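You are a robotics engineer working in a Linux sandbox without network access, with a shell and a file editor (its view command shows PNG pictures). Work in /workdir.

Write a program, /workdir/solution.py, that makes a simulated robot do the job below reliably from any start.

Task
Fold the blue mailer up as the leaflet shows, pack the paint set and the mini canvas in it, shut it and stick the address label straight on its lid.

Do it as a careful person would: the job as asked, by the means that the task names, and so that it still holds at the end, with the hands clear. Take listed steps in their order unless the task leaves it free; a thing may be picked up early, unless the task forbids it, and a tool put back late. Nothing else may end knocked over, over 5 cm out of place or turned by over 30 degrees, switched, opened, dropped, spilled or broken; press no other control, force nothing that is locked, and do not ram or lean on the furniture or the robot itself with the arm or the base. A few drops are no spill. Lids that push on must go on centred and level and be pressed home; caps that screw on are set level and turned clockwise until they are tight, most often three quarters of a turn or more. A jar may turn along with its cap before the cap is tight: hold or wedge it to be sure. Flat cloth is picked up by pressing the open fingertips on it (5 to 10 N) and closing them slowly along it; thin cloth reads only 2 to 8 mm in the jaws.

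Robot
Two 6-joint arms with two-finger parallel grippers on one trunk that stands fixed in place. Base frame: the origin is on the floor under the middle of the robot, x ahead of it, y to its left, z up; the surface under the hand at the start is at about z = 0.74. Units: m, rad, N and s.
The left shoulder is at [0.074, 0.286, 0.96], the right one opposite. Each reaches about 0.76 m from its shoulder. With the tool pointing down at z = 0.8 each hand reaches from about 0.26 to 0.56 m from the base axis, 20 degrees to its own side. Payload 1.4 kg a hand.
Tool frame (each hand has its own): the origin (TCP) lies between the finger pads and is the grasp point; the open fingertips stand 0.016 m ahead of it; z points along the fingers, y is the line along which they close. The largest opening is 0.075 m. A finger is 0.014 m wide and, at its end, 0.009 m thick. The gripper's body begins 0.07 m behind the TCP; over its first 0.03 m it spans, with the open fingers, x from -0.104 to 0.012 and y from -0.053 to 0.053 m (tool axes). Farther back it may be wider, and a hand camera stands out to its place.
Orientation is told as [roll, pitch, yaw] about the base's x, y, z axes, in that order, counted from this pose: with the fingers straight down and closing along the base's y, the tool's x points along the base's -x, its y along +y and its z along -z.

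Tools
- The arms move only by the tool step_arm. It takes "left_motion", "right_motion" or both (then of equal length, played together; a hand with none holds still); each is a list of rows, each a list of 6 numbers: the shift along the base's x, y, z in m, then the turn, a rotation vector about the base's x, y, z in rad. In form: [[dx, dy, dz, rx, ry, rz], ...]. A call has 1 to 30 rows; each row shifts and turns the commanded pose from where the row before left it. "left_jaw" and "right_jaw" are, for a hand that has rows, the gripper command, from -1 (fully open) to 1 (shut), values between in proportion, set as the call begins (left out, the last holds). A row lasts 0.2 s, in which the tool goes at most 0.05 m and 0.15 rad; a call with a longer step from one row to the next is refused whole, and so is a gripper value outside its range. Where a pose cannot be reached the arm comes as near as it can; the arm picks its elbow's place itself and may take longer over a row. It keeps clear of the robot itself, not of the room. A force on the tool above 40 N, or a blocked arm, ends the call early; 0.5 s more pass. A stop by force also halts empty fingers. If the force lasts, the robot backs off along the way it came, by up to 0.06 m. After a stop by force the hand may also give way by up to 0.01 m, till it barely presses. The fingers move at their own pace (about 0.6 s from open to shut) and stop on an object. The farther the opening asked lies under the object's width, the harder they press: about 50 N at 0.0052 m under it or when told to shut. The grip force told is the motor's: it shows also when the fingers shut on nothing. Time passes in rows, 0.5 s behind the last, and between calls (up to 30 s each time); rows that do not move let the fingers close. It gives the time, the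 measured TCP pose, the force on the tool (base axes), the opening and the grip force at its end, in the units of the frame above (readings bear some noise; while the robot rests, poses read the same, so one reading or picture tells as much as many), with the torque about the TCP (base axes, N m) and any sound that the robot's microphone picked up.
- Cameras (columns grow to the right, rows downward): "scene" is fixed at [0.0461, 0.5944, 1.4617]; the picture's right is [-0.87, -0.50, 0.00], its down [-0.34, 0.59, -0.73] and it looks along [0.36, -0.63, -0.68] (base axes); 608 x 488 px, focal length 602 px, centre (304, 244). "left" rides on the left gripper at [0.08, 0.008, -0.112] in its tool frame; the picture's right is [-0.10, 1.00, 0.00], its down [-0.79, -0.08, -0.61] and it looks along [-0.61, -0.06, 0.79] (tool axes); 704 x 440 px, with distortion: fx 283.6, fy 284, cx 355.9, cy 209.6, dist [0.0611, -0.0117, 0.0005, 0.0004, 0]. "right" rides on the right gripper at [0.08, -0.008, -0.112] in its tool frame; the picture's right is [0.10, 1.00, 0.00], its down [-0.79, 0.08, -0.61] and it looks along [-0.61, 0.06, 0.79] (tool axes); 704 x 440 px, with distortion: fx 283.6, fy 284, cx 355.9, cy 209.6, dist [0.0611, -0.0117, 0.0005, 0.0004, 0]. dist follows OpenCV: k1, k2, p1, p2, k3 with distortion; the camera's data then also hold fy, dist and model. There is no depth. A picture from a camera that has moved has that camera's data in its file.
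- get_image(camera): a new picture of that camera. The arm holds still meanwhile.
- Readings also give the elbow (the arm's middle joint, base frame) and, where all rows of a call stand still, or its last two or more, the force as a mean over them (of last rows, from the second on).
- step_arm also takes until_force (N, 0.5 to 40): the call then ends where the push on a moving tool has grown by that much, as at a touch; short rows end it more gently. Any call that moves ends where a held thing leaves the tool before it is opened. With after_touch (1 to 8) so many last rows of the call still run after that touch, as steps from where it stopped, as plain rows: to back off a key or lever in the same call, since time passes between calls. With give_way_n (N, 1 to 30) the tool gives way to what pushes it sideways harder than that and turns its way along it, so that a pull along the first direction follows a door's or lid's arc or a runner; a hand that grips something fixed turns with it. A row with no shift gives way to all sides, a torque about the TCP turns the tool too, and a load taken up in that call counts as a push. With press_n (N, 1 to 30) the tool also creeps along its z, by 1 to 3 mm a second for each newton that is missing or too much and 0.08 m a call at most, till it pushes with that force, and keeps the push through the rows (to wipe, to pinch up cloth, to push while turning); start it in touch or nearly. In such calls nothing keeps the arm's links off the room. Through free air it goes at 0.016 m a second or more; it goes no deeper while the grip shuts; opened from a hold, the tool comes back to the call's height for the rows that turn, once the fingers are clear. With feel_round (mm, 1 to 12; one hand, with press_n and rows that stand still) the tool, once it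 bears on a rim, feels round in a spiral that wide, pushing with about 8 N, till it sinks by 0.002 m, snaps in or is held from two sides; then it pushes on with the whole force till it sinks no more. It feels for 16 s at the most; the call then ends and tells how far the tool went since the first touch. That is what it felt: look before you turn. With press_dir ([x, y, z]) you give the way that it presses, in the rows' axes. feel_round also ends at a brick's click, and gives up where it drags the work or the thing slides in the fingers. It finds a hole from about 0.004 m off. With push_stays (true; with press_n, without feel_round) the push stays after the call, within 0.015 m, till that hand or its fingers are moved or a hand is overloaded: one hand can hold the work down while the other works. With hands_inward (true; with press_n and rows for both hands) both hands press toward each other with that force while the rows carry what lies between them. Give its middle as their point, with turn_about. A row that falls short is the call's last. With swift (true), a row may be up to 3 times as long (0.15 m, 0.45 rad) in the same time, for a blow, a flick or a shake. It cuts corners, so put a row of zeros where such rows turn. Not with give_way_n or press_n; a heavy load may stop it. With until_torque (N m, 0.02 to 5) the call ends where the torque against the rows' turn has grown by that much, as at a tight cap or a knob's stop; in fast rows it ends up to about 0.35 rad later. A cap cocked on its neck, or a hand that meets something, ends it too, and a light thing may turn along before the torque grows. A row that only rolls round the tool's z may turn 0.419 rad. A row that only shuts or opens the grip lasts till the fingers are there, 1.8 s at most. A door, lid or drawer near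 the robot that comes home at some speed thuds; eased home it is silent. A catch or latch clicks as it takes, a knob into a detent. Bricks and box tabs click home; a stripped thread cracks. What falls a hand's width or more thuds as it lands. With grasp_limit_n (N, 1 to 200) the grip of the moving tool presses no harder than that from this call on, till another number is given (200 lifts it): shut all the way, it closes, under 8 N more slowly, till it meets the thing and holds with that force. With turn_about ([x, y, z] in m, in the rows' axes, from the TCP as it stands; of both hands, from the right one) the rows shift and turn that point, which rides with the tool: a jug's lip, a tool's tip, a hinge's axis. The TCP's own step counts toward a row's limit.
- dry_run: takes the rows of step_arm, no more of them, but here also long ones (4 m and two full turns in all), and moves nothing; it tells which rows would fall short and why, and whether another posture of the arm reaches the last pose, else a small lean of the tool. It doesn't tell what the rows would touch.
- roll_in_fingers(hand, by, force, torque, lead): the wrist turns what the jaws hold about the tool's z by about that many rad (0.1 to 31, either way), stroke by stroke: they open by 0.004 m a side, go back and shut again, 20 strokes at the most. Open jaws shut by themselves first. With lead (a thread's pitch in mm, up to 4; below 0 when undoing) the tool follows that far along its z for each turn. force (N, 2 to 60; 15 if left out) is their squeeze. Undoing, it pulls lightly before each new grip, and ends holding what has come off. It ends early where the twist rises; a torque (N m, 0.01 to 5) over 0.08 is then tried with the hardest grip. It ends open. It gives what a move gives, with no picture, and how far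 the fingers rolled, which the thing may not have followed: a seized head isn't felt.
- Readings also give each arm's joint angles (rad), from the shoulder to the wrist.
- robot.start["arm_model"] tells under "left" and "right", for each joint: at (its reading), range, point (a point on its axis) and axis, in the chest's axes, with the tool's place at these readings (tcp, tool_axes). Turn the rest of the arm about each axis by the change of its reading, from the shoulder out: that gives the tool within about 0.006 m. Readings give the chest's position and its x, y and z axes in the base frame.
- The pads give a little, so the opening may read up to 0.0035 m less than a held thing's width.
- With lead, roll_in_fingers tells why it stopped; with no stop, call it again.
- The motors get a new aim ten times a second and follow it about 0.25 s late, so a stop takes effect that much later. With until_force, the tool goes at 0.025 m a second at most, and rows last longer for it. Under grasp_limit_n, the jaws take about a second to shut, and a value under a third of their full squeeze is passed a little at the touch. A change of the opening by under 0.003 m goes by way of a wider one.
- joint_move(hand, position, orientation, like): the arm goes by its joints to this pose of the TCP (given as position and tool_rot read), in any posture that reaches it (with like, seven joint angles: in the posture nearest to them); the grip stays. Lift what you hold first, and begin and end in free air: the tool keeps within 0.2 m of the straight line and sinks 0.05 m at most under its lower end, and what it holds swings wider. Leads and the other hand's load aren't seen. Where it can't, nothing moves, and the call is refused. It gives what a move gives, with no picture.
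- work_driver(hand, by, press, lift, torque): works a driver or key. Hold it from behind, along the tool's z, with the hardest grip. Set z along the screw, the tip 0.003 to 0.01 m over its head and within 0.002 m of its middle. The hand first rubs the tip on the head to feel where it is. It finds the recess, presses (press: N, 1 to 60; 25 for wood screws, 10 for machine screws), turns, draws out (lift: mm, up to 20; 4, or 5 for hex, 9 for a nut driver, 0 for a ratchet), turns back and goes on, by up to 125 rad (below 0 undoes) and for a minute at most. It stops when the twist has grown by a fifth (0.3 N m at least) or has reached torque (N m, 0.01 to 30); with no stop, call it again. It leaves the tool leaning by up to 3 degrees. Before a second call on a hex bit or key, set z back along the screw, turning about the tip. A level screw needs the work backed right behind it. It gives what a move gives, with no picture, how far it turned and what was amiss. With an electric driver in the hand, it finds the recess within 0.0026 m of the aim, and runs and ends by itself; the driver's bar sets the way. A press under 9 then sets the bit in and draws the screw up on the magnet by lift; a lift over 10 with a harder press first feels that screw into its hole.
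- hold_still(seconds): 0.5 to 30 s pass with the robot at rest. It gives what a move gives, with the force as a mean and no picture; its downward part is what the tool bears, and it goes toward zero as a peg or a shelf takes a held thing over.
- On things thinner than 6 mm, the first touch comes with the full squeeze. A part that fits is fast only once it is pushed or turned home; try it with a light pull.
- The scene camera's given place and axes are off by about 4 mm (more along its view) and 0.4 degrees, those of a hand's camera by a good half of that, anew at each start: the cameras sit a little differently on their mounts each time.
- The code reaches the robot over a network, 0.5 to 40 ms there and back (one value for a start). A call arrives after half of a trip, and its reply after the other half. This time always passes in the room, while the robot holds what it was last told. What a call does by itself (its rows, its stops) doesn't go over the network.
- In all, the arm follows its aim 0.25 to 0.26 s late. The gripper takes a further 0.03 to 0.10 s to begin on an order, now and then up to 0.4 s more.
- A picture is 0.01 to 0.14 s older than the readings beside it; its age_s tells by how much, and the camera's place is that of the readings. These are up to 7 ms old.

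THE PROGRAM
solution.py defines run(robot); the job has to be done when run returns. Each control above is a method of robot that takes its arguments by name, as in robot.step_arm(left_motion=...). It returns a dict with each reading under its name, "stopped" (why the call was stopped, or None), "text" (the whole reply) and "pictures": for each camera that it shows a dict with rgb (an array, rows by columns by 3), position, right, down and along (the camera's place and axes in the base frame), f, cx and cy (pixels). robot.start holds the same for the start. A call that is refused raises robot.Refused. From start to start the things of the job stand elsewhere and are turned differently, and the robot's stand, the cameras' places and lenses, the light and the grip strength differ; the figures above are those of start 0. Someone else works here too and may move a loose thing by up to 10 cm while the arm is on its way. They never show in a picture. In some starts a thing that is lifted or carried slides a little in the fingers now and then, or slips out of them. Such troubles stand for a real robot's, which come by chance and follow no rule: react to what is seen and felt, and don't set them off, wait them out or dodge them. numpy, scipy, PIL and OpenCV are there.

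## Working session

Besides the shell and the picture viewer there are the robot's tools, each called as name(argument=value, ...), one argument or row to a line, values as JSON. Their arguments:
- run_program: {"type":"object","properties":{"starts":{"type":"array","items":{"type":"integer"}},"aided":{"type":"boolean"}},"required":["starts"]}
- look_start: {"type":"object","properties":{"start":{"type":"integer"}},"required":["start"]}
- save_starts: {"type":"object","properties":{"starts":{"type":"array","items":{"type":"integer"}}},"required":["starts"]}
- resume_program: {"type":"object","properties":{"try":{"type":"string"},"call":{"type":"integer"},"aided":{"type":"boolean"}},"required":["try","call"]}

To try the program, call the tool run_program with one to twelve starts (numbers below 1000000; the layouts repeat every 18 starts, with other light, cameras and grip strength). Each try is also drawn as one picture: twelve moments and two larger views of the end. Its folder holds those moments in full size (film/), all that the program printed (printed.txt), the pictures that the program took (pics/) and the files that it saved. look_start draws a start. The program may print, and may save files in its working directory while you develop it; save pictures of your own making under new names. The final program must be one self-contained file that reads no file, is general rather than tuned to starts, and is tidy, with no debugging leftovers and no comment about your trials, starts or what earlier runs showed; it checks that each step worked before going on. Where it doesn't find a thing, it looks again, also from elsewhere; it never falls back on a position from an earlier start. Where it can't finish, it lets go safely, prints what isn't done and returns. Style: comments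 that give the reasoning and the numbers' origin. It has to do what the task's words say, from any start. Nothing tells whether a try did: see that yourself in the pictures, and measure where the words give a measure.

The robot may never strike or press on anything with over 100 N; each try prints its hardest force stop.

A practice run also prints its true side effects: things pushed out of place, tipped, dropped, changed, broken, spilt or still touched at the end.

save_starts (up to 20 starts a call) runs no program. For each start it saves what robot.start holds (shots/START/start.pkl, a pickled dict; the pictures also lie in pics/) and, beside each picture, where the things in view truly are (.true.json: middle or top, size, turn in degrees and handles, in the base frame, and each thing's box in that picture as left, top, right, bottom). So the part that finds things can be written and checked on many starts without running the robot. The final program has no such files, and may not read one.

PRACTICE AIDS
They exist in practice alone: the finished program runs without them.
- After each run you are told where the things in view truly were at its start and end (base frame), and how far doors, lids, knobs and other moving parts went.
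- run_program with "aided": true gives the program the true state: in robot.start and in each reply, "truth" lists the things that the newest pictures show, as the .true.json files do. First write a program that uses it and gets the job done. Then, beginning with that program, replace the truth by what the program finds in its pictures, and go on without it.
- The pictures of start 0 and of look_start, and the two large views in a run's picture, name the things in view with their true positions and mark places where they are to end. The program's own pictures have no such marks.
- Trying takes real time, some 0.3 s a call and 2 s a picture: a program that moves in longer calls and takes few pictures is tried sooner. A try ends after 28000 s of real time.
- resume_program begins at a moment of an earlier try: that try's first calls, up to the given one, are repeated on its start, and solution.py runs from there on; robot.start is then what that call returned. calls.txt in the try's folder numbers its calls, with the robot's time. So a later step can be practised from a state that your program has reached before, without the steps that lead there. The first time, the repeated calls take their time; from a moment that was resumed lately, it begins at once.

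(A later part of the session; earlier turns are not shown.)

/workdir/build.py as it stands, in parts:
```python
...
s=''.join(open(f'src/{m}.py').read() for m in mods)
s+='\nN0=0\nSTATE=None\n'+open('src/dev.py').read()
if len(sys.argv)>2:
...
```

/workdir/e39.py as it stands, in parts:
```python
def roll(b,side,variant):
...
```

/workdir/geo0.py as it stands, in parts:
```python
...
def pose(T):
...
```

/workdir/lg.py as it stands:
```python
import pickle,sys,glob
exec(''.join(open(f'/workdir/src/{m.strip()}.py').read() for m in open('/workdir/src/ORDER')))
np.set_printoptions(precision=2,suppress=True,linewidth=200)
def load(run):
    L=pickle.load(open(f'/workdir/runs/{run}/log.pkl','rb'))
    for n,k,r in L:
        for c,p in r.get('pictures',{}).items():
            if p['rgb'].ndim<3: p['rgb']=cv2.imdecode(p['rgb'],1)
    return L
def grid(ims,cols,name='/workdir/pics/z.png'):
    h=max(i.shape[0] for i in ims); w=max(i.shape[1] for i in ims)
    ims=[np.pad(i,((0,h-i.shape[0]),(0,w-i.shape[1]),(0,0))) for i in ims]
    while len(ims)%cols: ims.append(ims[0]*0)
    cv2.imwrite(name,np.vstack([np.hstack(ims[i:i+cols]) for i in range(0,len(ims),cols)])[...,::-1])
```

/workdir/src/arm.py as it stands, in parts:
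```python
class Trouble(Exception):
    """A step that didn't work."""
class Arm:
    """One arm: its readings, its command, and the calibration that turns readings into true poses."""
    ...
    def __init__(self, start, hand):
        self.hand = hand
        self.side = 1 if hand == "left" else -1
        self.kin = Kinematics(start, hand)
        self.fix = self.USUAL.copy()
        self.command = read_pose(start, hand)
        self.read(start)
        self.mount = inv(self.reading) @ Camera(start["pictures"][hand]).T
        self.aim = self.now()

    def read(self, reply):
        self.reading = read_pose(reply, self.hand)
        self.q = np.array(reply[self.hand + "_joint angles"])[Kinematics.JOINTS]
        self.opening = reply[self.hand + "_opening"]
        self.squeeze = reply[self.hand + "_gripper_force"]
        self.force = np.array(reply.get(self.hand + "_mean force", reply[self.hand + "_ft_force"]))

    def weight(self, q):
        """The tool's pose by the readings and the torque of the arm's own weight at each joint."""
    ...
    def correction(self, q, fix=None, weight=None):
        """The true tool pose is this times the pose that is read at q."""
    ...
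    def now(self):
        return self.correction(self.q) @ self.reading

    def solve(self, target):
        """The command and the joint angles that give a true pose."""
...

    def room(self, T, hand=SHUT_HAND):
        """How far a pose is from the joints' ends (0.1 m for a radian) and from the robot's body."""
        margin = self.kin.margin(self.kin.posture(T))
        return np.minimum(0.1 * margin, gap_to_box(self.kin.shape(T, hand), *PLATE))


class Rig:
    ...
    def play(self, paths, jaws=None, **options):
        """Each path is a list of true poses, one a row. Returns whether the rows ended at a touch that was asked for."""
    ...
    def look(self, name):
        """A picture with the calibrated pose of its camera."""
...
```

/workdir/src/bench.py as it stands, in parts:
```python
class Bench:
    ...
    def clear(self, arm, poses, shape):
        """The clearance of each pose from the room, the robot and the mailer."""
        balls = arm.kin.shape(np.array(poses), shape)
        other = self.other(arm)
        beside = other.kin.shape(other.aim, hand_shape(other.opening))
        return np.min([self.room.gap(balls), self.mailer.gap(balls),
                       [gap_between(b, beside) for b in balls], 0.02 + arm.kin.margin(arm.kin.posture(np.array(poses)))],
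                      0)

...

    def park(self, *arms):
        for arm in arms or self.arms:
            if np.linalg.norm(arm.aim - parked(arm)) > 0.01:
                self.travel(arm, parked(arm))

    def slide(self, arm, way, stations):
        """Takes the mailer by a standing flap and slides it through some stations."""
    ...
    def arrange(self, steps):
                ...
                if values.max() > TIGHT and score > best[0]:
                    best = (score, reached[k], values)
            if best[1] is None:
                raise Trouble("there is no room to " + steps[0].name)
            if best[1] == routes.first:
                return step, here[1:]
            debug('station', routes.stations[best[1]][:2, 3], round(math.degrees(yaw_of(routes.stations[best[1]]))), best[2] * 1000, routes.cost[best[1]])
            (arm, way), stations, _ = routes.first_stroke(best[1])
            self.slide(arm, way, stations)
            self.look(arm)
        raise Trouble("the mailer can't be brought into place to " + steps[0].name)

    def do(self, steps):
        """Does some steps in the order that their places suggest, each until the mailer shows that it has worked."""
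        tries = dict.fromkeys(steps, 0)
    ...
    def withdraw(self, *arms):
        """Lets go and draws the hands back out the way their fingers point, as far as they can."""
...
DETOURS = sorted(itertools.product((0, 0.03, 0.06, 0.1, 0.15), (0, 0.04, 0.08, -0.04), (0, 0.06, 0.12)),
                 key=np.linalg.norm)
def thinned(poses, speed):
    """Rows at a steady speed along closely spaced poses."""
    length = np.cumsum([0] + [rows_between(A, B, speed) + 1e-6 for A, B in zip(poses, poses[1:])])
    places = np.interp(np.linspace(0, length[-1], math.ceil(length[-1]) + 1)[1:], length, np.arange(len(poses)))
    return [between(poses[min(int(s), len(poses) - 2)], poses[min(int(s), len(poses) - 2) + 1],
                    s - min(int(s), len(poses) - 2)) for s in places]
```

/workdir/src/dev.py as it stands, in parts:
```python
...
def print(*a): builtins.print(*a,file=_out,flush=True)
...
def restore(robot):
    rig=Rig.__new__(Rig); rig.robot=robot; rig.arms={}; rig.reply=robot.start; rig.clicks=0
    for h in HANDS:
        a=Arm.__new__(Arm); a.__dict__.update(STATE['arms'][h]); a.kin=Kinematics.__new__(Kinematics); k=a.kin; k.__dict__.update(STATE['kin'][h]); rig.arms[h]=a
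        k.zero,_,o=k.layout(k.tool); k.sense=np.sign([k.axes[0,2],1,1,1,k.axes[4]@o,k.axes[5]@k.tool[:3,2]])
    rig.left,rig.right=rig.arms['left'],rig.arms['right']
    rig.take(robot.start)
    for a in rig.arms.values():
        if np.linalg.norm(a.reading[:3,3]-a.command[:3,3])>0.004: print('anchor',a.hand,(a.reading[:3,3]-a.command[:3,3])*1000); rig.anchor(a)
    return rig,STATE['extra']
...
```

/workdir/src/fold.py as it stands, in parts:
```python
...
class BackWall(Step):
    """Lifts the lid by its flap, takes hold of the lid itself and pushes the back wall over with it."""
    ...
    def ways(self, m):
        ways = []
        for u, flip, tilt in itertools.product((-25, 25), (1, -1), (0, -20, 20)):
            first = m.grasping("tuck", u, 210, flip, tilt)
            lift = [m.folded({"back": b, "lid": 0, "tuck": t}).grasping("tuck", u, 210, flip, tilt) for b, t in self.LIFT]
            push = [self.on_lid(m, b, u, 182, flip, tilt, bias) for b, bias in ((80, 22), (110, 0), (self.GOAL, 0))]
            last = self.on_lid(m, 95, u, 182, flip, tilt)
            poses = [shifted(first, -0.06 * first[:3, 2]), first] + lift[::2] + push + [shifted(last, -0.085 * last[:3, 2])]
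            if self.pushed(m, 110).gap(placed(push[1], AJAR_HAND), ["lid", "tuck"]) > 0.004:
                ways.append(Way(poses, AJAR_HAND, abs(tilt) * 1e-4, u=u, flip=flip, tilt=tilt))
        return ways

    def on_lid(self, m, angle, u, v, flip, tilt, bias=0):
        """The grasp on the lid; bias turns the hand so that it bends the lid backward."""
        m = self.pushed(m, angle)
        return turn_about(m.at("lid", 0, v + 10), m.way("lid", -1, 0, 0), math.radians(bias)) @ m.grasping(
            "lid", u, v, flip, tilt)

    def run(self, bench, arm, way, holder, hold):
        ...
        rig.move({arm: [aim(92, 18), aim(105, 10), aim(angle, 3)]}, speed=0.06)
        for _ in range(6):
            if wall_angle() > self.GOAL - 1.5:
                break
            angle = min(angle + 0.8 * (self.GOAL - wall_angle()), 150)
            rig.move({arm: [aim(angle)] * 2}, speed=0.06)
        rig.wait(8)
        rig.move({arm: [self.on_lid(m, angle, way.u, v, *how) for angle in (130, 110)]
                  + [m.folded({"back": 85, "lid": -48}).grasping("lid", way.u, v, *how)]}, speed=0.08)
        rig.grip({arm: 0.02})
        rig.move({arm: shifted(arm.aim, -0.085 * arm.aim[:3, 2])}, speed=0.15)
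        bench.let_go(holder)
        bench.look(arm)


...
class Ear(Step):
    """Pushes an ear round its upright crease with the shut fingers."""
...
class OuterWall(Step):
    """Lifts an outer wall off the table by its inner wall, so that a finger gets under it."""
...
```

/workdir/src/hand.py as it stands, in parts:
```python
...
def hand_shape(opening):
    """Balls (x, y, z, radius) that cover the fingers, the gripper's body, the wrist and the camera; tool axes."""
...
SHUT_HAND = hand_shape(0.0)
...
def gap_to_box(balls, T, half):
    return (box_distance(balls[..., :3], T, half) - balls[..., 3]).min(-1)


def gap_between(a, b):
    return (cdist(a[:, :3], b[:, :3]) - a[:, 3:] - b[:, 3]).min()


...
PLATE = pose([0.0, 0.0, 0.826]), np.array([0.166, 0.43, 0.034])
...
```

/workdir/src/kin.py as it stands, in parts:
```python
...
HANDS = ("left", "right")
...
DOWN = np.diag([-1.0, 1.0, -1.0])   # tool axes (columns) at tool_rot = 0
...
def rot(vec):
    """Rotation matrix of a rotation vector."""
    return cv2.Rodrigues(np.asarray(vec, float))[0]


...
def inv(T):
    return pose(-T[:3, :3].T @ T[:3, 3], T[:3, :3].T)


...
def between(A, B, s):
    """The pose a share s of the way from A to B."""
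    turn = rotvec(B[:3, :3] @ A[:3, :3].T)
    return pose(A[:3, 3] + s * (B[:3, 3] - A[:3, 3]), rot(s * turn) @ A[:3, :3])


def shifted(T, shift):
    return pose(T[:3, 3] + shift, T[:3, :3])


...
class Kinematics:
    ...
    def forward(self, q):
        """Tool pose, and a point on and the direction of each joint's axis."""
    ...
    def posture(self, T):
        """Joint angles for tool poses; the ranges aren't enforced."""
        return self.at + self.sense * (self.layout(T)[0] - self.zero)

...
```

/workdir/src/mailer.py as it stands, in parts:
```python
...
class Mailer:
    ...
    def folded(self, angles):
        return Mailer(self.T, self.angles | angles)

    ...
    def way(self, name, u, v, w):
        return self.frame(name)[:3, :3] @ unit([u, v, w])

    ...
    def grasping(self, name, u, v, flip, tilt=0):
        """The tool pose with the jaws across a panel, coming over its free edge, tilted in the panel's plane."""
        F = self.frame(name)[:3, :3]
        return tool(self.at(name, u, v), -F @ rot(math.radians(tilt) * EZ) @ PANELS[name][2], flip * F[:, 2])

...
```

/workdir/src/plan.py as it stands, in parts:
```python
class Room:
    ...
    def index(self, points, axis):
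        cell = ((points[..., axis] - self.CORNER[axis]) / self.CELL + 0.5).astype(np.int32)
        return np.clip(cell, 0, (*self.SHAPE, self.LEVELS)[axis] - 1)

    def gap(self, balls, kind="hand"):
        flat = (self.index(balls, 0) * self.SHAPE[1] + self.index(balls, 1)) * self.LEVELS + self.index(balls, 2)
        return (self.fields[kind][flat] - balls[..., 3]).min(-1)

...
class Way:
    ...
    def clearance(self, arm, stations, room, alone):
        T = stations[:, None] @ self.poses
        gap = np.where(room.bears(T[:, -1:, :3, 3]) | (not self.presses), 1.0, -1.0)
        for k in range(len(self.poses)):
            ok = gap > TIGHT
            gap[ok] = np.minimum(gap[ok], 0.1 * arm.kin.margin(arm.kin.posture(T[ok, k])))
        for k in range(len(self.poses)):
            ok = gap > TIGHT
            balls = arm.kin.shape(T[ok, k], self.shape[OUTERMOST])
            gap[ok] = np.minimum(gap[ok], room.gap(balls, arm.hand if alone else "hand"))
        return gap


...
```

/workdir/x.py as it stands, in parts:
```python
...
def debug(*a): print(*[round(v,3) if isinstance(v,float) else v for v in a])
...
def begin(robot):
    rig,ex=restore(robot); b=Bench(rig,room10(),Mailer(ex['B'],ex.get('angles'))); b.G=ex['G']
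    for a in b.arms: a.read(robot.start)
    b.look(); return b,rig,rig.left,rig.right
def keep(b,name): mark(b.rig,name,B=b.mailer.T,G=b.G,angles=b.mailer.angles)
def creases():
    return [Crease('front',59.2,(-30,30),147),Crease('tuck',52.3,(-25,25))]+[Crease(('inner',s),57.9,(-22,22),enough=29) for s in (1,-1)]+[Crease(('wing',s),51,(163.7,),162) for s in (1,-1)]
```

```bash
cd /workdir; python3 - <<'E'
p='src/arm.py'; s=open(p).read()
s=s.replace('''    def room(self, T, hand=SHUT_HAND):
        """How far a pose is from the joints' ends (0.1 m for a radian) and from the robot's body."""
        margin = self.kin.margin(self.kin.posture(T))
        return np.minimum(0.1 * margin, gap_to_box(self.kin.shape(T, hand), *PLATE))
''','''    def reach(self, T):
        """How far true poses are from the joints' ends, at 0.1 m for a radian; the sag is taken as in a usual pose."""
        offset = self.fix[:6] + self.fix[6:12] * self.usual_weight
        return 0.1 * self.kin.margin(self.kin.posture(pose(-self.fix[12:15]) @ T) - offset)

    def room(self, T, hand=SHUT_HAND):
        return np.minimum(self.reach(T), gap_to_box(self.kin.shape(T, hand), *PLATE))
''')
s=s.replace("        self.aim = self.now()\n\n    def read","        self.aim = self.now()\n        self.usual_weight = self.weight(self.kin.posture(pose([0.38, 0.1 * self.side, 0.78], DOWN)))[1]\n\n    def read")
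open(p,'w').write(s)
p='src/dev.py'; s=open(p).read()
s=s.replace("    rig.left,rig.right=rig","        a.usual_weight=a.weight(a.kin.posture(pose([0.38,0.1*a.side,0.78],DOWN)))[1]\n    rig.left,rig.right=rig")
open(p,'w').write(s)
p='src/plan.py'; s=open(p).read()
s=s.replace("0.1 * arm.kin.margin(arm.kin.posture(T[ok, k]))","arm.reach(T[ok, k])")
open(p,'w').write(s)
p='src/bench.py'; s=open(p).read()
old=s[s.index("        return np.min([self.room.gap(balls)"):s.index("    def park(")]
new='''        return np.min([self.room.gap(balls), self.mailer.gap(balls), [gap_between(b, beside) for b in balls]], 0)

    def travel(self, arm, target, width=None):
        """To a pose through free air: by the joints, lifted and drawn back as far as it takes."""
        kin, shape = arm.kin, hand_shape(max(arm.opening, width or 0))
        command, end = arm.solve(target)
        if kin.margin(end) < 0:
            raise Trouble(f"the {arm.hand} hand can't reach {np.round(target[:3, 3], 3)}")
        start = kin.posture(arm.command)
        start = arm.q if np.isnan(start).any() else start
        share = np.linspace(0, 1, 21)
        joints = start + share[:, None] * (end - start)
        direct = [kin.forward(q)[0] for q in joints]
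        corrections = np.array([between(arm.aim @ inv(direct[0]), target @ inv(command), s) for s in share])
        bulge = np.minimum(1, 5 * np.minimum(share, 1 - share))
        best = (-np.inf, None)
        for up, back, out in DETOURS:
            bent = kin.posture(np.array([shifted(T, b * np.array([-back, arm.side * out, up]))
                                         for b, T in zip(bulge, direct)]))
            if np.isnan(bent).any():
                continue
            bent = np.clip(bent, np.minimum(joints, kin.range[:, 0] + 0.06), np.maximum(joints, kin.range[:, 1] - 0.06))
            path = np.array([kin.forward(q)[0] for q in bent])
            gaps = self.clear(arm, corrections @ path, shape)
            spare = (gaps - np.minimum(0.02, np.interp(share, [0, 0.2, 0.8, 1], [gaps[0], 0.02, 0.02, gaps[-1]]))).min()
            if spare > best[0] + 0.002 and bent[1:-1, 2].min() > 0.29:
                best = (spare, path)
            if best[0] > -0.002:
                break
        if best[0] < -0.018:
            raise Trouble(f"the {arm.hand} hand finds no free way")
        rows = [arm.correction(kin.posture(T)) @ T for T in thinned(best[1], 0.25)[:-1]]
        self.rig.play({arm: rows + [target]}, None if width is None else {arm: width})

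'''
s=s.replace(old,new)
s=s.replace("""            self.slide(arm, way, stations)
            self.look(arm)""","""            try:
                self.slide(arm, way, stations)
            except Trouble as trouble:
                debug('!!', trouble)
                self.withdraw(arm)
            self.look(arm)""")
open(p,'w').write(s)
p='src/fold.py'; s=open(p).read()
s=s.replace("last = self.on_lid(m, 95, u, 182, flip, tilt)","last = self.released(m, u, 182, flip, tilt)")
s=s.replace("""                  + [m.folded({"back": 85, "lid": -48}).grasping("lid", way.u, v, *how)]}""","""                  + [self.released(m, way.u, v, *how)]}""")
s=s.replace("""    def on_lid(self, m""","""    def released(self, m, u, v, flip, tilt):
        return m.folded({"back": 88, "lid": -50}).grasping("lid", u, v, flip, tilt)

    def on_lid(self, m""")
open(p,'w').write(s)
E
python3 - <<'E'
import os; os.chdir('/workdir'); exec(open('lg.py').read())
st=pickle.load(open('runs/061_start10/marks.pkl','rb'))['b']; start=pickle.load(open('shots/10/start.pkl','rb'))
for h in HANDS:
    a=Arm(start,h); a.fix=st['arms'][h]['fix']; rng=np.random.default_rng(0); e=[]
    for _ in range(200):
        T=pose([rng.uniform(.25,.45),a.side*rng.uniform(-.1,.3),.78],rot(rng.normal(0,.35,3))@DOWN); q=a.solve(T)[1]
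        if a.kin.margin(q)>0 and a.kin.margin(q)<0.3: e.append((10*a.reach(T)-a.kin.margin(q),a.kin.margin(a.kin.posture(T))-a.kin.margin(q)))
    print(len(e),np.median(np.abs(e),0),np.percentile(np.abs(e),90,0))
E
cat > e40.py <<'E'
def main(robot):
    b,rig,L,R=begin(robot)
    b.do(creases()); keep(b,'b')
    b.do([BackWall()]); keep(b,'c')
    b.do([Ear(w,s) for w in ('front','back') for s in (1,-1)]); keep(b,'d')
    b.do([OuterWall(1)]); keep(b,'e')
    roll(b,1,0) or roll(b,1,1); keep(b,'f')
E
sed -n '1,/return b.mailer.slope/p' e39.py >> e40.py; ./b e40 061_start10 b
```

```text
17 [0.01 0.05] [0.02 0.07]
25 [0.01 0.07] [0.01 0.09]
resume 061_start10 286
```

resume_program(
  try="061_start10",
  call=286,
  aided=true,
)

```text
start 10: the program ran to its end; ended at 617 s after 195 calls; force stops 5, the hardest at 40 N; side effects: none; picture: runs/062_start10/film.png
truly, at the start (base frame, m): blue mailer middle [0.41, -0.138, 0.742], turned -11.0 degrees; paint set middle [0.496, -0.4, 0.749], turned 36.0 degrees; blue mailer inside top [0.411, -0.134, 0.743], turned -11.0 degrees; mini canvas middle [0.255, -0.41, 0.748], turned 147.0 degrees; address label middle [0.353, 0.245, 0.815], turned -90.0 degrees; blue mailer left back ear middle [0.32, -0.042, 0.742], turned to -0.0 degrees (shut 90.0, open 0.0); blue mailer left front ear middle [0.291, -0.193, 0.742], turned to -0.0 degrees (shut 90.0, open 0.0); blue mailer left lid wing middle [0.343, 0.033, 0.742], turned to -0.0 degrees (shut 90.0, open 0.0); blue mailer left wall top middle [0.262, -0.109, 0.742], turned to -0.0 degrees (shut 90.0, open 0.0); blue mailer left inner wall middle [0.23, -0.103, 0.742], turned to -0.0 degrees (shut 90.0, open 0.0); blue mailer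 left outer wall middle [0.294, -0.116, 0.742], turned to -0.0 degrees (shut 90.0, open 0.0); blue mailer front wall middle [0.395, -0.215, 0.742], turned to -0.0 degrees (shut 90.0, open 0.0); blue mailer back wall middle [0.425, -0.061, 0.742], turned to -0.0 degrees (shut 90.0, open 0.0); blue mailer lid middle [0.44, 0.014, 0.742], turned to -0.0 degrees (shut 90.0, open 0.0); blue mailer tuck flap middle [0.454, 0.086, 0.742], turned to 0.0 degrees (shut 90.0, open 0.0); blue mailer right front ear middle [0.499, -0.234, 0.742], turned to -0.0 degrees (shut 90.0, open 0.0)
truly, at the end (base frame, m): blue mailer middle [0.306, -0.068, 0.742], turned -12.0 degrees; paint set middle [0.496, -0.4, 0.749], turned 36.0 degrees; blue mailer inside top [0.307, -0.064, 0.743], turned -12.0 degrees; mini canvas middle [0.255, -0.41, 0.748], turned 147.0 degrees; address label middle [0.353, 0.245, 0.815], turned -90.0 degrees; blue mailer back wall middle [0.322, 0.009, 0.742], turned to -0.0 degrees (shut 90.0, open 0.0); blue mailer right back ear middle [0.426, -0.014, 0.742], turned to 0.7 degrees (shut 90.0, open 0.0); blue mailer right outer wall middle [0.422, -0.092, 0.742], turned to 0.1 degrees (shut 90.0, open 0.0); blue mailer front wall middle [0.292, -0.134, 0.764], turned to 49.4 degrees (shut 90.0, open 0.0); blue mailer lid middle [0.338, 0.085, 0.742], turned to 0.0 degrees (shut 90.0, open 0.0); blue mailer right front ear middle [0.397, -0.155, 0.763], turned to -1.1 degrees (shut 90.0, open 0.0); blue mailer right wall top middle [0.454, -0.098, 0.742], turned to -0.0 degrees (shut 90.0, open 0.0); blue mailer right lid wing middle [0.434, 0.065, 0.742], turned to 0.9 degrees (shut 90.0, open 0.0); blue mailer left back ear middle [0.218, 0.029, 0.742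], turned to 0.7 degrees (shut 90.0, open 0.0); blue mailer left outer wall middle [0.191, -0.044, 0.742], turned to 0.2 degrees (shut 90.0, open 0.0); blue mailer right inner wall middle [0.485, -0.105, 0.742], turned to -0.1 degrees (shut 90.0, open 0.0)
truly, parts that move: blue mailer left back ear turns from 90 (shut) to 0 (open) degrees: -0 at the start, -0 to 0.7 on the way, 0.7 at the end; blue mailer left front ear turns from 90 (shut) to 0 (open) degrees: -0 at the start, -0 to -0 on the way, 0 at the end; blue mailer left lid wing turns from 90 (shut) to 0 (open) degrees: -0 at the start, -0 to 0.7 on the way, 0.4 at the end; blue mailer left wall top turns from 90 (shut) to 0 (open) degrees: -0 at the start, -0.1 to -0 on the way, -0.1 at the end; blue mailer left inner wall turns from 90 (shut) to 0 (open) degrees: -0 at the start, -0 to -0 on the way, -0 at the end; blue mailer left outer wall turns from 90 (shut) to 0 (open) degrees: -0 at the start, -0 to 0.5 on the way, 0.2 at the end; blue mailer front wall turns from 90 (shut) to 0 (open) degrees: -0 at the start, -0 to 125.1 on the way, 49.4 at the end; blue mailer back wall turns from 90 (shut) to 0 (open) degrees: -0 at the start, -1.3 to 1.1 on the way, -0 at the end
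EXC
```

```bash
cd /workdir; ./o
```

```text
## runs/062_start10
anchor right [-1.54 5.49 10. ]
 look fw=47 [0.301, -0.066] -14.0 
-- crease the front flap right {'cost': 0.0, 'along': -30, 'flip': 1} None
 look [0.301, -0.068] -14.0 
 look [0.301, -0.069] -14.0 
 look [0.302, -0.069] -13.0 
!! stopped in row 2 (right hand): the force on the tool passed its limit at 40 N (the readings are from after the stop); the commanded pose is now the measured one
 look [0.303, -0.067] -13.0 
-- crease the front flap right {'cost': 0.0, 'along': -30, 'flip': 1} None
!! stopped in row 2 (right hand): the force on the tool passed its limit at 40 N (the readings are from after the stop); the commanded pose is now the measured one
 look [0.303, -0.066] -13.0 
-- crease the front flap right {'cost': 0.0, 'along': -30, 'flip': 1} None
 look [0.303, -0.066] -13.0 
 look [0.303, -0.067] -13.0 
 look [0.302, -0.07] -13.0 
 look [0.301, -0.073] -14.0 
!! stopped in row 2 (right hand): the force on the tool passed its limit at 40 N (the readings are from after the stop); the commanded pose is now the measured one
 look [0.301, -0.073] -13.0 
-- crease the front flap right {'cost': 0.0, 'along': -30, 'flip': 1} None
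 look [0.302, -0.075] -14.0 
 look fw=49 [0.302, -0.075] -13.0 
 look [0.303, -0.074] -13.0 
 look [0.304, -0.072] -13.0 
 look [0.305, -0.069] -12.0 
 look [0.305, -0.07] -12.0 
!! stopped in row 2 (right hand): the force on the tool passed its limit at 40 N (the readings are from after the stop); the commanded pose is now the measured one
 look [0.306, -0.068] -12.0 
Traceback (most recent call last):
 File "solution.py", line 1726, in run
 try: main(rec)
 File "solution.py", line 1772, in main
 b.do(creases()); keep(b,'b')
 File "solution.py", line 1215, in do
 raise Trouble("it didn't work to " + step.name)
<run_path>.Trouble: it didn't work to crease the front flap
```

```bash
cd /workdir; ls; wc -l src/*.py x.py e40.py; cat b o; cat src/ORDER
```

```text
b
build.py
cal0.py
cal3.py
dr.py
e20.py
e21.py
e22.py
e23.py
e24.py
e25.py
e26.py
e27.py
e28.py
e29.py
e30.py
e31.py
e32.py
e33.py
e34.py
e35.py
e36.py
e37.py
e38.py
e39.py
e40.py
fix_003_start0.pkl
fix_003_start7.pkl
fs.py
geo0.py
guard.py
lg.py
maps.py
mock.py
o
old
pics
pv.py
reach.py
replay.py
runs
rv.py
s7.py
shots
solution.py
src
st.py
start0
stiff.py
t1.py
t2.py
t3.py
t4.py
t5.py
t6.py
t7.py
t8.py
tr.py
util.py
x.py
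x_old.py
  214 src/arm.py
  170 src/bench.py
  124 src/blank.py
   46 src/dev.py
  413 src/fold.py
   84 src/hand.py
  184 src/kin.py
  132 src/mailer.py
  209 src/plan.py
   50 src/see.py
   99 src/survey.py
   38 x.py
   31 e40.py
 1794 total
#!/bin/bash
# b eN [run mark]
e=$1; shift; cat x.py $e.py > /tmp/exp.py; python3 build.py /tmp/exp.py "$@"
#!/bin/bash
n=$(ls runs|tail -1|cut -c1-3); for d in runs/${1:-$n}_*; do echo "## $d"; sed 's/np.float64//g; s/\(\.[0-9][0-9][0-9]\)[0-9]\{5,\}/\1/g; s/  */ /g' $d/out.txt | grep -v '^ *[~^]*$'; done
kin
see
hand
arm
blank
survey
mailer
plan
bench
fold
```

```bash
cd /workdir; cat src/kin.py src/hand.py src/mailer.py
```

```text
import contextlib
import itertools
import math
import re
import time

import cv2
import numpy as np
from scipy import ndimage, sparse
from scipy.sparse.csgraph import dijkstra
from scipy.spatial import ConvexHull, cKDTree
from scipy.spatial.distance import cdist
from scipy.spatial.transform import Rotation

EX, EY, EZ = np.eye(3)
HANDS = ("left", "right")
TABLE = 0.740
DOWN = np.diag([-1.0, 1.0, -1.0])   # tool axes (columns) at tool_rot = 0


def unit(v):
    v = np.asarray(v, float)
    return v / np.linalg.norm(v)


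def cross(a, b):
    """np.cross for one pair, many times faster."""
    return np.array([a[1] * b[2] - a[2] * b[1], a[2] * b[0] - a[0] * b[2], a[0] * b[1] - a[1] * b[0]])


def dot(a, b):
    return (a * b).sum(-1)


def rot(vec):
    """Rotation matrix of a rotation vector."""
    return cv2.Rodrigues(np.asarray(vec, float))[0]


def rotvec(matrix):
    return Rotation.from_matrix(matrix).as_rotvec()


def wrap(angle):
    return (angle + np.pi) % (2 * np.pi) - np.pi


def pose(position=(0, 0, 0), axes=None):
    T = np.eye(4)
    T[:3, 3] = position
    if axes is not None:
        T[:3, :3] = axes
    return T


def inv(T):
    return pose(-T[:3, :3].T @ T[:3, 3], T[:3, :3].T)


def apply(T, points):
    return np.asarray(points, float) @ T[:3, :3].T + T[:3, 3]


def turn_about(point, axis, angle):
    R = rot(np.asarray(axis, float) * angle)
    return pose(point - R @ point, R)


def between(A, B, s):
    """The pose a share s of the way from A to B."""
    turn = rotvec(B[:3, :3] @ A[:3, :3].T)
    return pose(A[:3, 3] + s * (B[:3, 3] - A[:3, 3]), rot(s * turn) @ A[:3, :3])


def shifted(T, shift):
    return pose(T[:3, 3] + shift, T[:3, :3])


def nudged(T, step):
    """T moved by a shift and a rotation vector in its own axes."""
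    return T @ pose(step[:3], rot(step[3:]))


def on_table(x, y, yaw):
    return pose([x, y, TABLE], rot(yaw * EZ))


def yaw_of(T):
    return math.atan2(T[1, 0], T[0, 0])


def least_squares(errors, x, step, scale=None, rounds=4):
    """Gauss-Newton from x. Errors far beyond scale count little. Gives x, its errors and its information."""
    x = np.array(x, float)
    for _ in range(rounds):
        e = errors(x)
        J = np.array([(errors(x + d) - e) / step for d in step * np.eye(len(x))]).T
        change = np.zeros(len(x))
        for k in range(1 if scale is None else 4):
            weight = np.ones(len(e)) if k == 0 else 1 / (1 + ((e + J @ change) / scale) ** 2)
            information = (J.T * weight) @ J + 1e-9 * np.eye(len(x))
            change = -np.linalg.solve(information, (J.T * weight) @ e)
        x += change
    return x, errors(x), information


def read_pose(reply, hand):
    R = Rotation.from_euler("xyz", reply[hand + "_tool_rot"]).as_matrix() @ DOWN
    return pose(reply[hand + "_position"], R)


class Kinematics:
    """One arm, from robot.start["arm_model"]; the unused third joint is left out."""
    JOINTS = [0, 1, 3, 4, 5, 6]
    # From the model: where the last two axes cross (tool axes), and the three links in the arm's plane.
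    WRIST = np.array([-0.044, 0.0, -0.1663])
    UPPER_ARM, FOREARM, WRIST_LINK = 0.264, 0.2523, 0.074

    def __init__(self, start, hand):
        m = start["arm_model"][hand]
        chest = np.asarray(start["chest position"], float)
        self.at = np.array(m["at"])[self.JOINTS]
        self.range = np.array(m["range"])[self.JOINTS]
        self.points = np.array(m["point"])[self.JOINTS] + chest
        self.axes = np.array([unit(m["axis"][j]) for j in self.JOINTS])
        R = np.array(m["tool_axes"], float).T
        self.tool = pose(m["tcp"] + chest, Rotation.from_matrix(R).as_matrix())
        self.zero, _, outward = self.layout(self.tool)
        self.sense = np.sign([self.axes[0, 2], 1, 1, 1, self.axes[4] @ outward, self.axes[5] @ R[:, 2]])

    def forward(self, q):
        """Tool pose, and a point on and the direction of each joint's axis."""
        T, points, axes = np.eye(4), [], []
        for p, a, d in zip(self.points, self.axes, q - self.at):
            points.append(apply(T, p))
            axes.append(T[:3, :3] @ a)
            T = T @ turn_about(p, a, d)
        return T @ self.tool, np.array(points), np.array(axes)

    def jacobian(self, q):
        T, points, axes = self.forward(q)
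        return T, np.vstack([np.cross(axes, T[:3, 3] - points).T, axes.T])

    def layout(self, T):
        """The arm for tool poses, elbow up: its bends (NaN if too far), its joints' places, the fifth axis."""
        x, z = T[..., :3, 0], T[..., :3, 2]
        wrist = T[..., :3, :3] @ self.WRIST + T[..., :3, 3]
        away = wrist - self.points[0]
        heading = np.arctan2(away[..., 1], away[..., 0])
        radial = np.stack([np.cos(heading), np.sin(heading), 0 * heading], -1)
        normal = np.cross(EZ, radial)
        outward = np.cross(z, normal)
        outward /= np.linalg.norm(outward, axis=-1, keepdims=True) + 1e-12
        pitch_joint = wrist + self.WRIST_LINK * np.cross(outward, normal)
        span = pitch_joint - self.points[0] - 0.02 * radial - 0.041 * EZ
        length, rise = np.linalg.norm(span, axis=-1), np.arctan2(span[..., 2], dot(span, radial))
        a, b = self.UPPER_ARM, self.FOREARM
        length = np.where((length < a + b) & (length > a - b), length, np.nan)
        upper = rise + np.arccos((length ** 2 + a ** 2 - b ** 2) / (2 * length * a))
        fore = rise - np.arccos((length ** 2 + b ** 2 - a ** 2) / (2 * length * b))
        pitch = np.arctan2(outward[..., 2], dot(outward, radial))
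        roll = np.arctan2(dot(np.cross(x, outward), z), -dot(x, outward))
        bends = np.stack([heading, -upper, upper - fore, fore - pitch, np.arcsin(dot(z, normal)), roll], -1)
        elbow = pitch_joint - b * np.nan_to_num(np.cos(fore)[..., None] * radial + np.sin(fore)[..., None] * EZ)
        return bends, (wrist, pitch_joint, elbow), outward

    def posture(self, T):
        """Joint angles for tool poses; the ranges aren't enforced."""
        return self.at + self.sense * (self.layout(T)[0] - self.zero)

    def margin(self, q):
        """Distance of the nearest joint from its end (rad); below 0 is out of range."""
        # A nearly straight elbow can't be steered, so its range counts as shorter.
        ends = np.minimum(q - self.range[:, 0], self.range[:, 1] - q).min(-1)
        return np.nan_to_num(np.minimum(ends, q[..., 2] - 0.3), nan=-1)

    def shape(self, T, hand):
        """Balls that cover the hand, the wrist's motors and the forearm."""
        _, (wrist, pitch_joint, elbow), outward = self.layout(T)
        centres = [wrist + 0.064 * outward] + [pitch_joint + s * (elbow - pitch_joint) for s in np.linspace(0, 1, 6)]
        centres = np.stack(centres, -2)
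        # The radii include the margin that the robot keeps between its arms.
        radii = np.broadcast_to(np.c_[[0.042, 0.045] + [0.036] * 5], centres.shape[:-1] + (1,))
        return np.concatenate([placed(T, hand), np.concatenate([centres, radii], -1)], -2)


TIP = 0.0135   # from the TCP to where the fingertips touch


def tool(tip, along, across):
    """The tool pose that has its fingertips at tip, points along one direction and closes across another."""
    z = unit(along)
    y = unit(across - z * (np.asarray(across, float) @ z))
    return pose(np.asarray(tip, float) - TIP * z, np.c_[np.cross(y, z), y, z])


def tip_of(T):
    return apply(T, [0, 0, TIP])


def with_tip(tip, axes):
    return pose(np.asarray(tip, float) - TIP * axes[:, 2], axes)


def hand_shape(opening):
    """Balls (x, y, z, radius) that cover the fingers, the gripper's body, the wrist and the camera; tool axes."""
    # A finger is a triangle, flat on the tool's +x side and sloping away on the other: x, z and its thickness.
    edge = [(0.005, TIP - 0.002, 0.004), (-0.004, TIP - 0.002, 0.004), (-0.053, -0.039, 0.016),
            (-0.083, -0.048, 0.02), (-0.083, -0.06, 0.02), (0.005, -0.06, 0.02)]
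    rim = np.vstack([np.linspace(a, b, n, endpoint=False)
                     for a, b, n in zip(edge, edge[1:] + edge[:1], (1, 7, 2, 1, 4, 7))])
    fingers = [(x, side * (opening / 2 + 0.002 + out * thick), z, 0.002)
               for x, z, thick in rim for side in (-1, 1) for out in (0, 1)]
    body = [(*p, 0.007) for p in itertools.product(np.linspace(-0.086, 0, 5), np.linspace(-0.045, 0.045, 6),
                                                   (-0.068, -0.09))]
    wrist = [(-0.046, 0, z, 0.03) for z in (-0.115, -0.14, -0.165)]
    stalk = [(x, 0, -0.128, 0.007) for x in np.arange(-0.01, 0.08, 0.015)]
    return np.array(fingers + body + wrist + stalk + [(0.088, 0, -0.121, 0.017)])


SHUT_HAND = hand_shape(0.0)
AJAR_HAND = hand_shape(0.03)
OPEN_HAND = hand_shape(0.075)


def outermost(hand, count):
    """Some of the balls, far apart: enough to keep a hand off large things."""
    picked = [len(hand) - 1]
    while len(picked) < count:
        picked.append(cdist(hand[:, :3], hand[picked, :3]).min(1).argmax())
    return picked


OUTERMOST = outermost(OPEN_HAND, 40)


def upper(hand, beyond):
    """The hand without its fingertips."""
    return hand[hand[:, 2] < TIP - beyond]


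def placed(T, balls):
    """Balls carried to one pose or to many."""
    centres = balls[:, :3] @ np.swapaxes(T[..., :3, :3], -1, -2) + T[..., None, :3, 3]
    return np.concatenate([centres, np.broadcast_to(balls[:, 3:], centres.shape[:-1] + (1,))], -1)


def box_distance(points, T, half):
    """Distance of each point from a box; below 0 inside."""
    d = np.abs(apply(inv(T), points)) - half
    return np.linalg.norm(np.maximum(d, 0), axis=-1) + np.minimum(d.max(-1), 0)


def gap_to_box(balls, T, half):
    return (box_distance(balls[..., :3], T, half) - balls[..., 3]).min(-1)


def gap_between(a, b):
    return (cdist(a[:, :3], b[:, :3]) - a[:, 3:] - b[:, 3]).min()


# The shelf that the arms stand on, with the margin that the robot keeps from it.
PLATE = pose([0.0, 0.0, 0.826]), np.array([0.166, 0.43, 0.034])


# The four long edges of the shut fingers, up to 0.04 m from their tips.
FINGER_EDGES = np.array([(x, side * (0.0072 + 0.19 * d), TIP - d) for d in np.arange(0, 0.04, 0.001)
                         for x in (0.0055, -0.007 - 0.9 * max(0, d - 0.002)) for side in (-1, 1)])


def box_corners(u0, u1, v0, v1):
    return [(u0, v0), (u1, v0), (u1, v1), (u0, v1)]


def make_panels():
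    """name: (parent, a point on the crease, the way from the crease into the panel, outline), on the flat blank (m).

    The sizes were measured on pictures of the blank. A name's second part is the side: 1 right, -1 left.
    """
    tuck = [(73.6, 203), (73.7, 235), (71, 243), (66.3, 249.3), (59.6, 253.5), (52, 255.3)]
    front = [(85, -49), (85, -108.2), (10, -108.2), (7, -101)]
    table = {"floor": (None, (0, 0), (0, 1), box_corners(-88.4, 88.4, -49, 49)),
             "front": ("floor", (0, -49), (0, -1), [(-u, v) for u, v in front] + [(0, -98)] + front[::-1]),
             "back": ("floor", (0, 49), (0, 1), box_corners(-85, 85, 49, 108.2)),
             "lid": ("back", (0, 108.2), (0, 1), box_corners(-78.5, 78.5, 108.2, 203)),
             "tuck": ("lid", (0, 203), (0, 1), tuck + [(-u, v) for u, v in tuck[::-1]])}
    ear = [(85, 52), (128, 52), (131, 55), (131, 89.8), (105.6, 104.4), (85, 105.6)]
    wing = [(77, 109.5), (90, 113.2), (103, 121.2), (116, 134.3), (128, 150), (128, 177.4), (77, 196)]
    for s in (1, -1):
        sides = {"front ear": ("front", 85, [(u, -v) for u, v in ear[::-1]]),
                 "back ear": ("back", 85, ear),
                 "wing": ("lid", 77, wing),
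                 "outer": ("floor", 88.4, box_corners(88.4, 147.3, -50.3, 50.3)),
                 "top": (("outer", s), 147.3, box_corners(147.3, 154.1, -46, 46)),
                 "inner": (("top", s), 154.1, [(154.1, -46), (212, -43), (212, 43), (154.1, 46)])}
        for name, (parent, crease, outline) in sides.items():
            table[name, s] = (parent, (s * crease, 0), (s, 0), [(s * u, v) for u, v in outline[::s]])
    return {name: (parent, np.array([*at, 500 * CARD]) / 1000, np.array([*way, 0.0]), np.array(outline) / 1000)
            for name, (parent, at, way, outline) in table.items()}


def hull_sides(outline):
    corners = outline[ConvexHull(outline).vertices]
    along = np.roll(corners, -1, 0) - corners
    normals = np.c_[along[:, 1], -along[:, 0]] / np.linalg.norm(along, axis=1)[:, None]
    return normals, dot(normals, corners)


def along_outline(outline, step):
    points = [np.linspace(a, b, int(np.linalg.norm(b - a) / step) + 1, endpoint=False)
              for a, b in zip(outline, np.roll(outline, -1, 0))]
    return np.pad(np.vstack(points), ((0, 0), (0, 1)), constant_values=CARD / 2)


PANELS = make_panels()
SIDES = {name: hull_sides(panel[3]) for name, panel in PANELS.items()}
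EDGES = {name: along_outline(panel[3], 0.025) for name, panel in PANELS.items()}


class Mailer:
    """Where the floor lies and how far each crease is folded (degrees; 0 flat, 90 as in the shut box)."""

    def __init__(self, T, angles=None):
        self.T = T
        self.angles = {name: 0.0 for name in PANELS} | (angles or {})
        self.frames = {"floor": T}

    def folded(self, angles):
        return Mailer(self.T, self.angles | angles)

    def moved(self, T):
        return Mailer(T, self.angles)

    def frame(self, name):
        """The pose that takes a panel's points from the flat blank to where they are now."""
        if name not in self.frames:
            parent, at, way, _ = PANELS[name]
            self.frames[name] = self.frame(parent) @ turn_about(at, cross(way, EZ), math.radians(self.angles[name]))
        return self.frames[name]

    def slope(self, name):
        """A panel's angle with those of the parallel creases before it."""
        parent, _, way, _ = PANELS[name]
        return self.angles[name] + (self.slope(parent) if parent != "floor" and way @ PANELS[parent][2] > 0 else 0)

    def at(self, name, u, v, w=1.5):
        """A point given in mm on the flat blank; w is 0 on the outer face and 3 on the inner."""
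        return apply(self.frame(name), np.array([u, v, w]) / 1000)

    def way(self, name, u, v, w):
        return self.frame(name)[:3, :3] @ unit([u, v, w])

    def crease(self, name, along=0):
        """A frame on a panel's crease, fixed to its parent: x outward, y along the crease, z to the inner face."""
        parent, at, way, outline = PANELS[name]
        side = cross(EZ, way)
        return self.frame(parent) @ pose(at + along / 1000 * np.abs(side), np.c_[way, side, EZ])

    def gap(self, balls, skip=()):
        """The distance between some balls and the panels; a little short off their corners."""
        gaps = []
        for name in PANELS:
            if name not in skip:
                p = apply(inv(self.frame(name)), balls[..., :3])
                normals, offsets = SIDES[name]
                beside = np.maximum((p[..., :2] @ normals.T - offsets).max(-1), 0)
                gaps.append((np.hypot(beside, p[..., 2] - CARD / 2) - CARD / 2 - balls[..., 3]).min(-1))
        return np.min(gaps, 0)

    def rims(self):
        """Points along the edges of all panels, as balls."""
        points = np.vstack([apply(self.frame(name), EDGES[name]) for name in PANELS])
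        return np.c_[points, np.zeros(len(points))]

    def touching(self, name, u, v, axes, face=-1, level=False):
        """The tool pose with the shut fingers at (u, v) and just on a panel's outer (-1) or inner (1) face."""
        F = self.frame(name)
        T = with_tip(self.at(name, u, v, 1.5 + 1.5 * face), axes)
        p = apply(inv(F) @ T, FINGER_EDGES)
        outline = PANELS[name][3]
        over = ((p[:, :2] >= outline.min(0)) & (p[:, :2] <= outline.max(0))).all(1)
        depth = (CARD / 2 - face * (p[over, 2] - CARD / 2)).max()
        away = F[:3, 2] * [1, 1, not level]
        return shifted(T, face * depth * away / (away @ away))

    def grasping(self, name, u, v, flip, tilt=0):
        """The tool pose with the jaws across a panel, coming over its free edge, tilted in the panel's plane."""
        F = self.frame(name)[:3, :3]
        return tool(self.at(name, u, v), -F @ rot(math.radians(tilt) * EZ) @ PANELS[name][2], flip * F[:, 2])

    def leaning(self, toward, lean, facing):
        """Tool axes: the fingers' flat side faces one way, then the wrist leans toward another (degrees from u)."""
        axis = rot(math.radians(toward) * EZ) @ EY
        return self.T[:3, :3] @ rot(math.radians(lean) * axis) @ rot(math.radians(facing - 180) * EZ) @ DOWN


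def crease_moment(length, angle, most=0):
    """What a crease pushes back with (N m) at this angle, when it has been folded that far or to most before."""
    # Measured: the card keeps 0.565 of every degree beyond 13, and springs with 3 N m a radian and metre.
    return 3.0 * length * math.radians(angle - 0.565 * max(0, max(angle, most) - 13))
```

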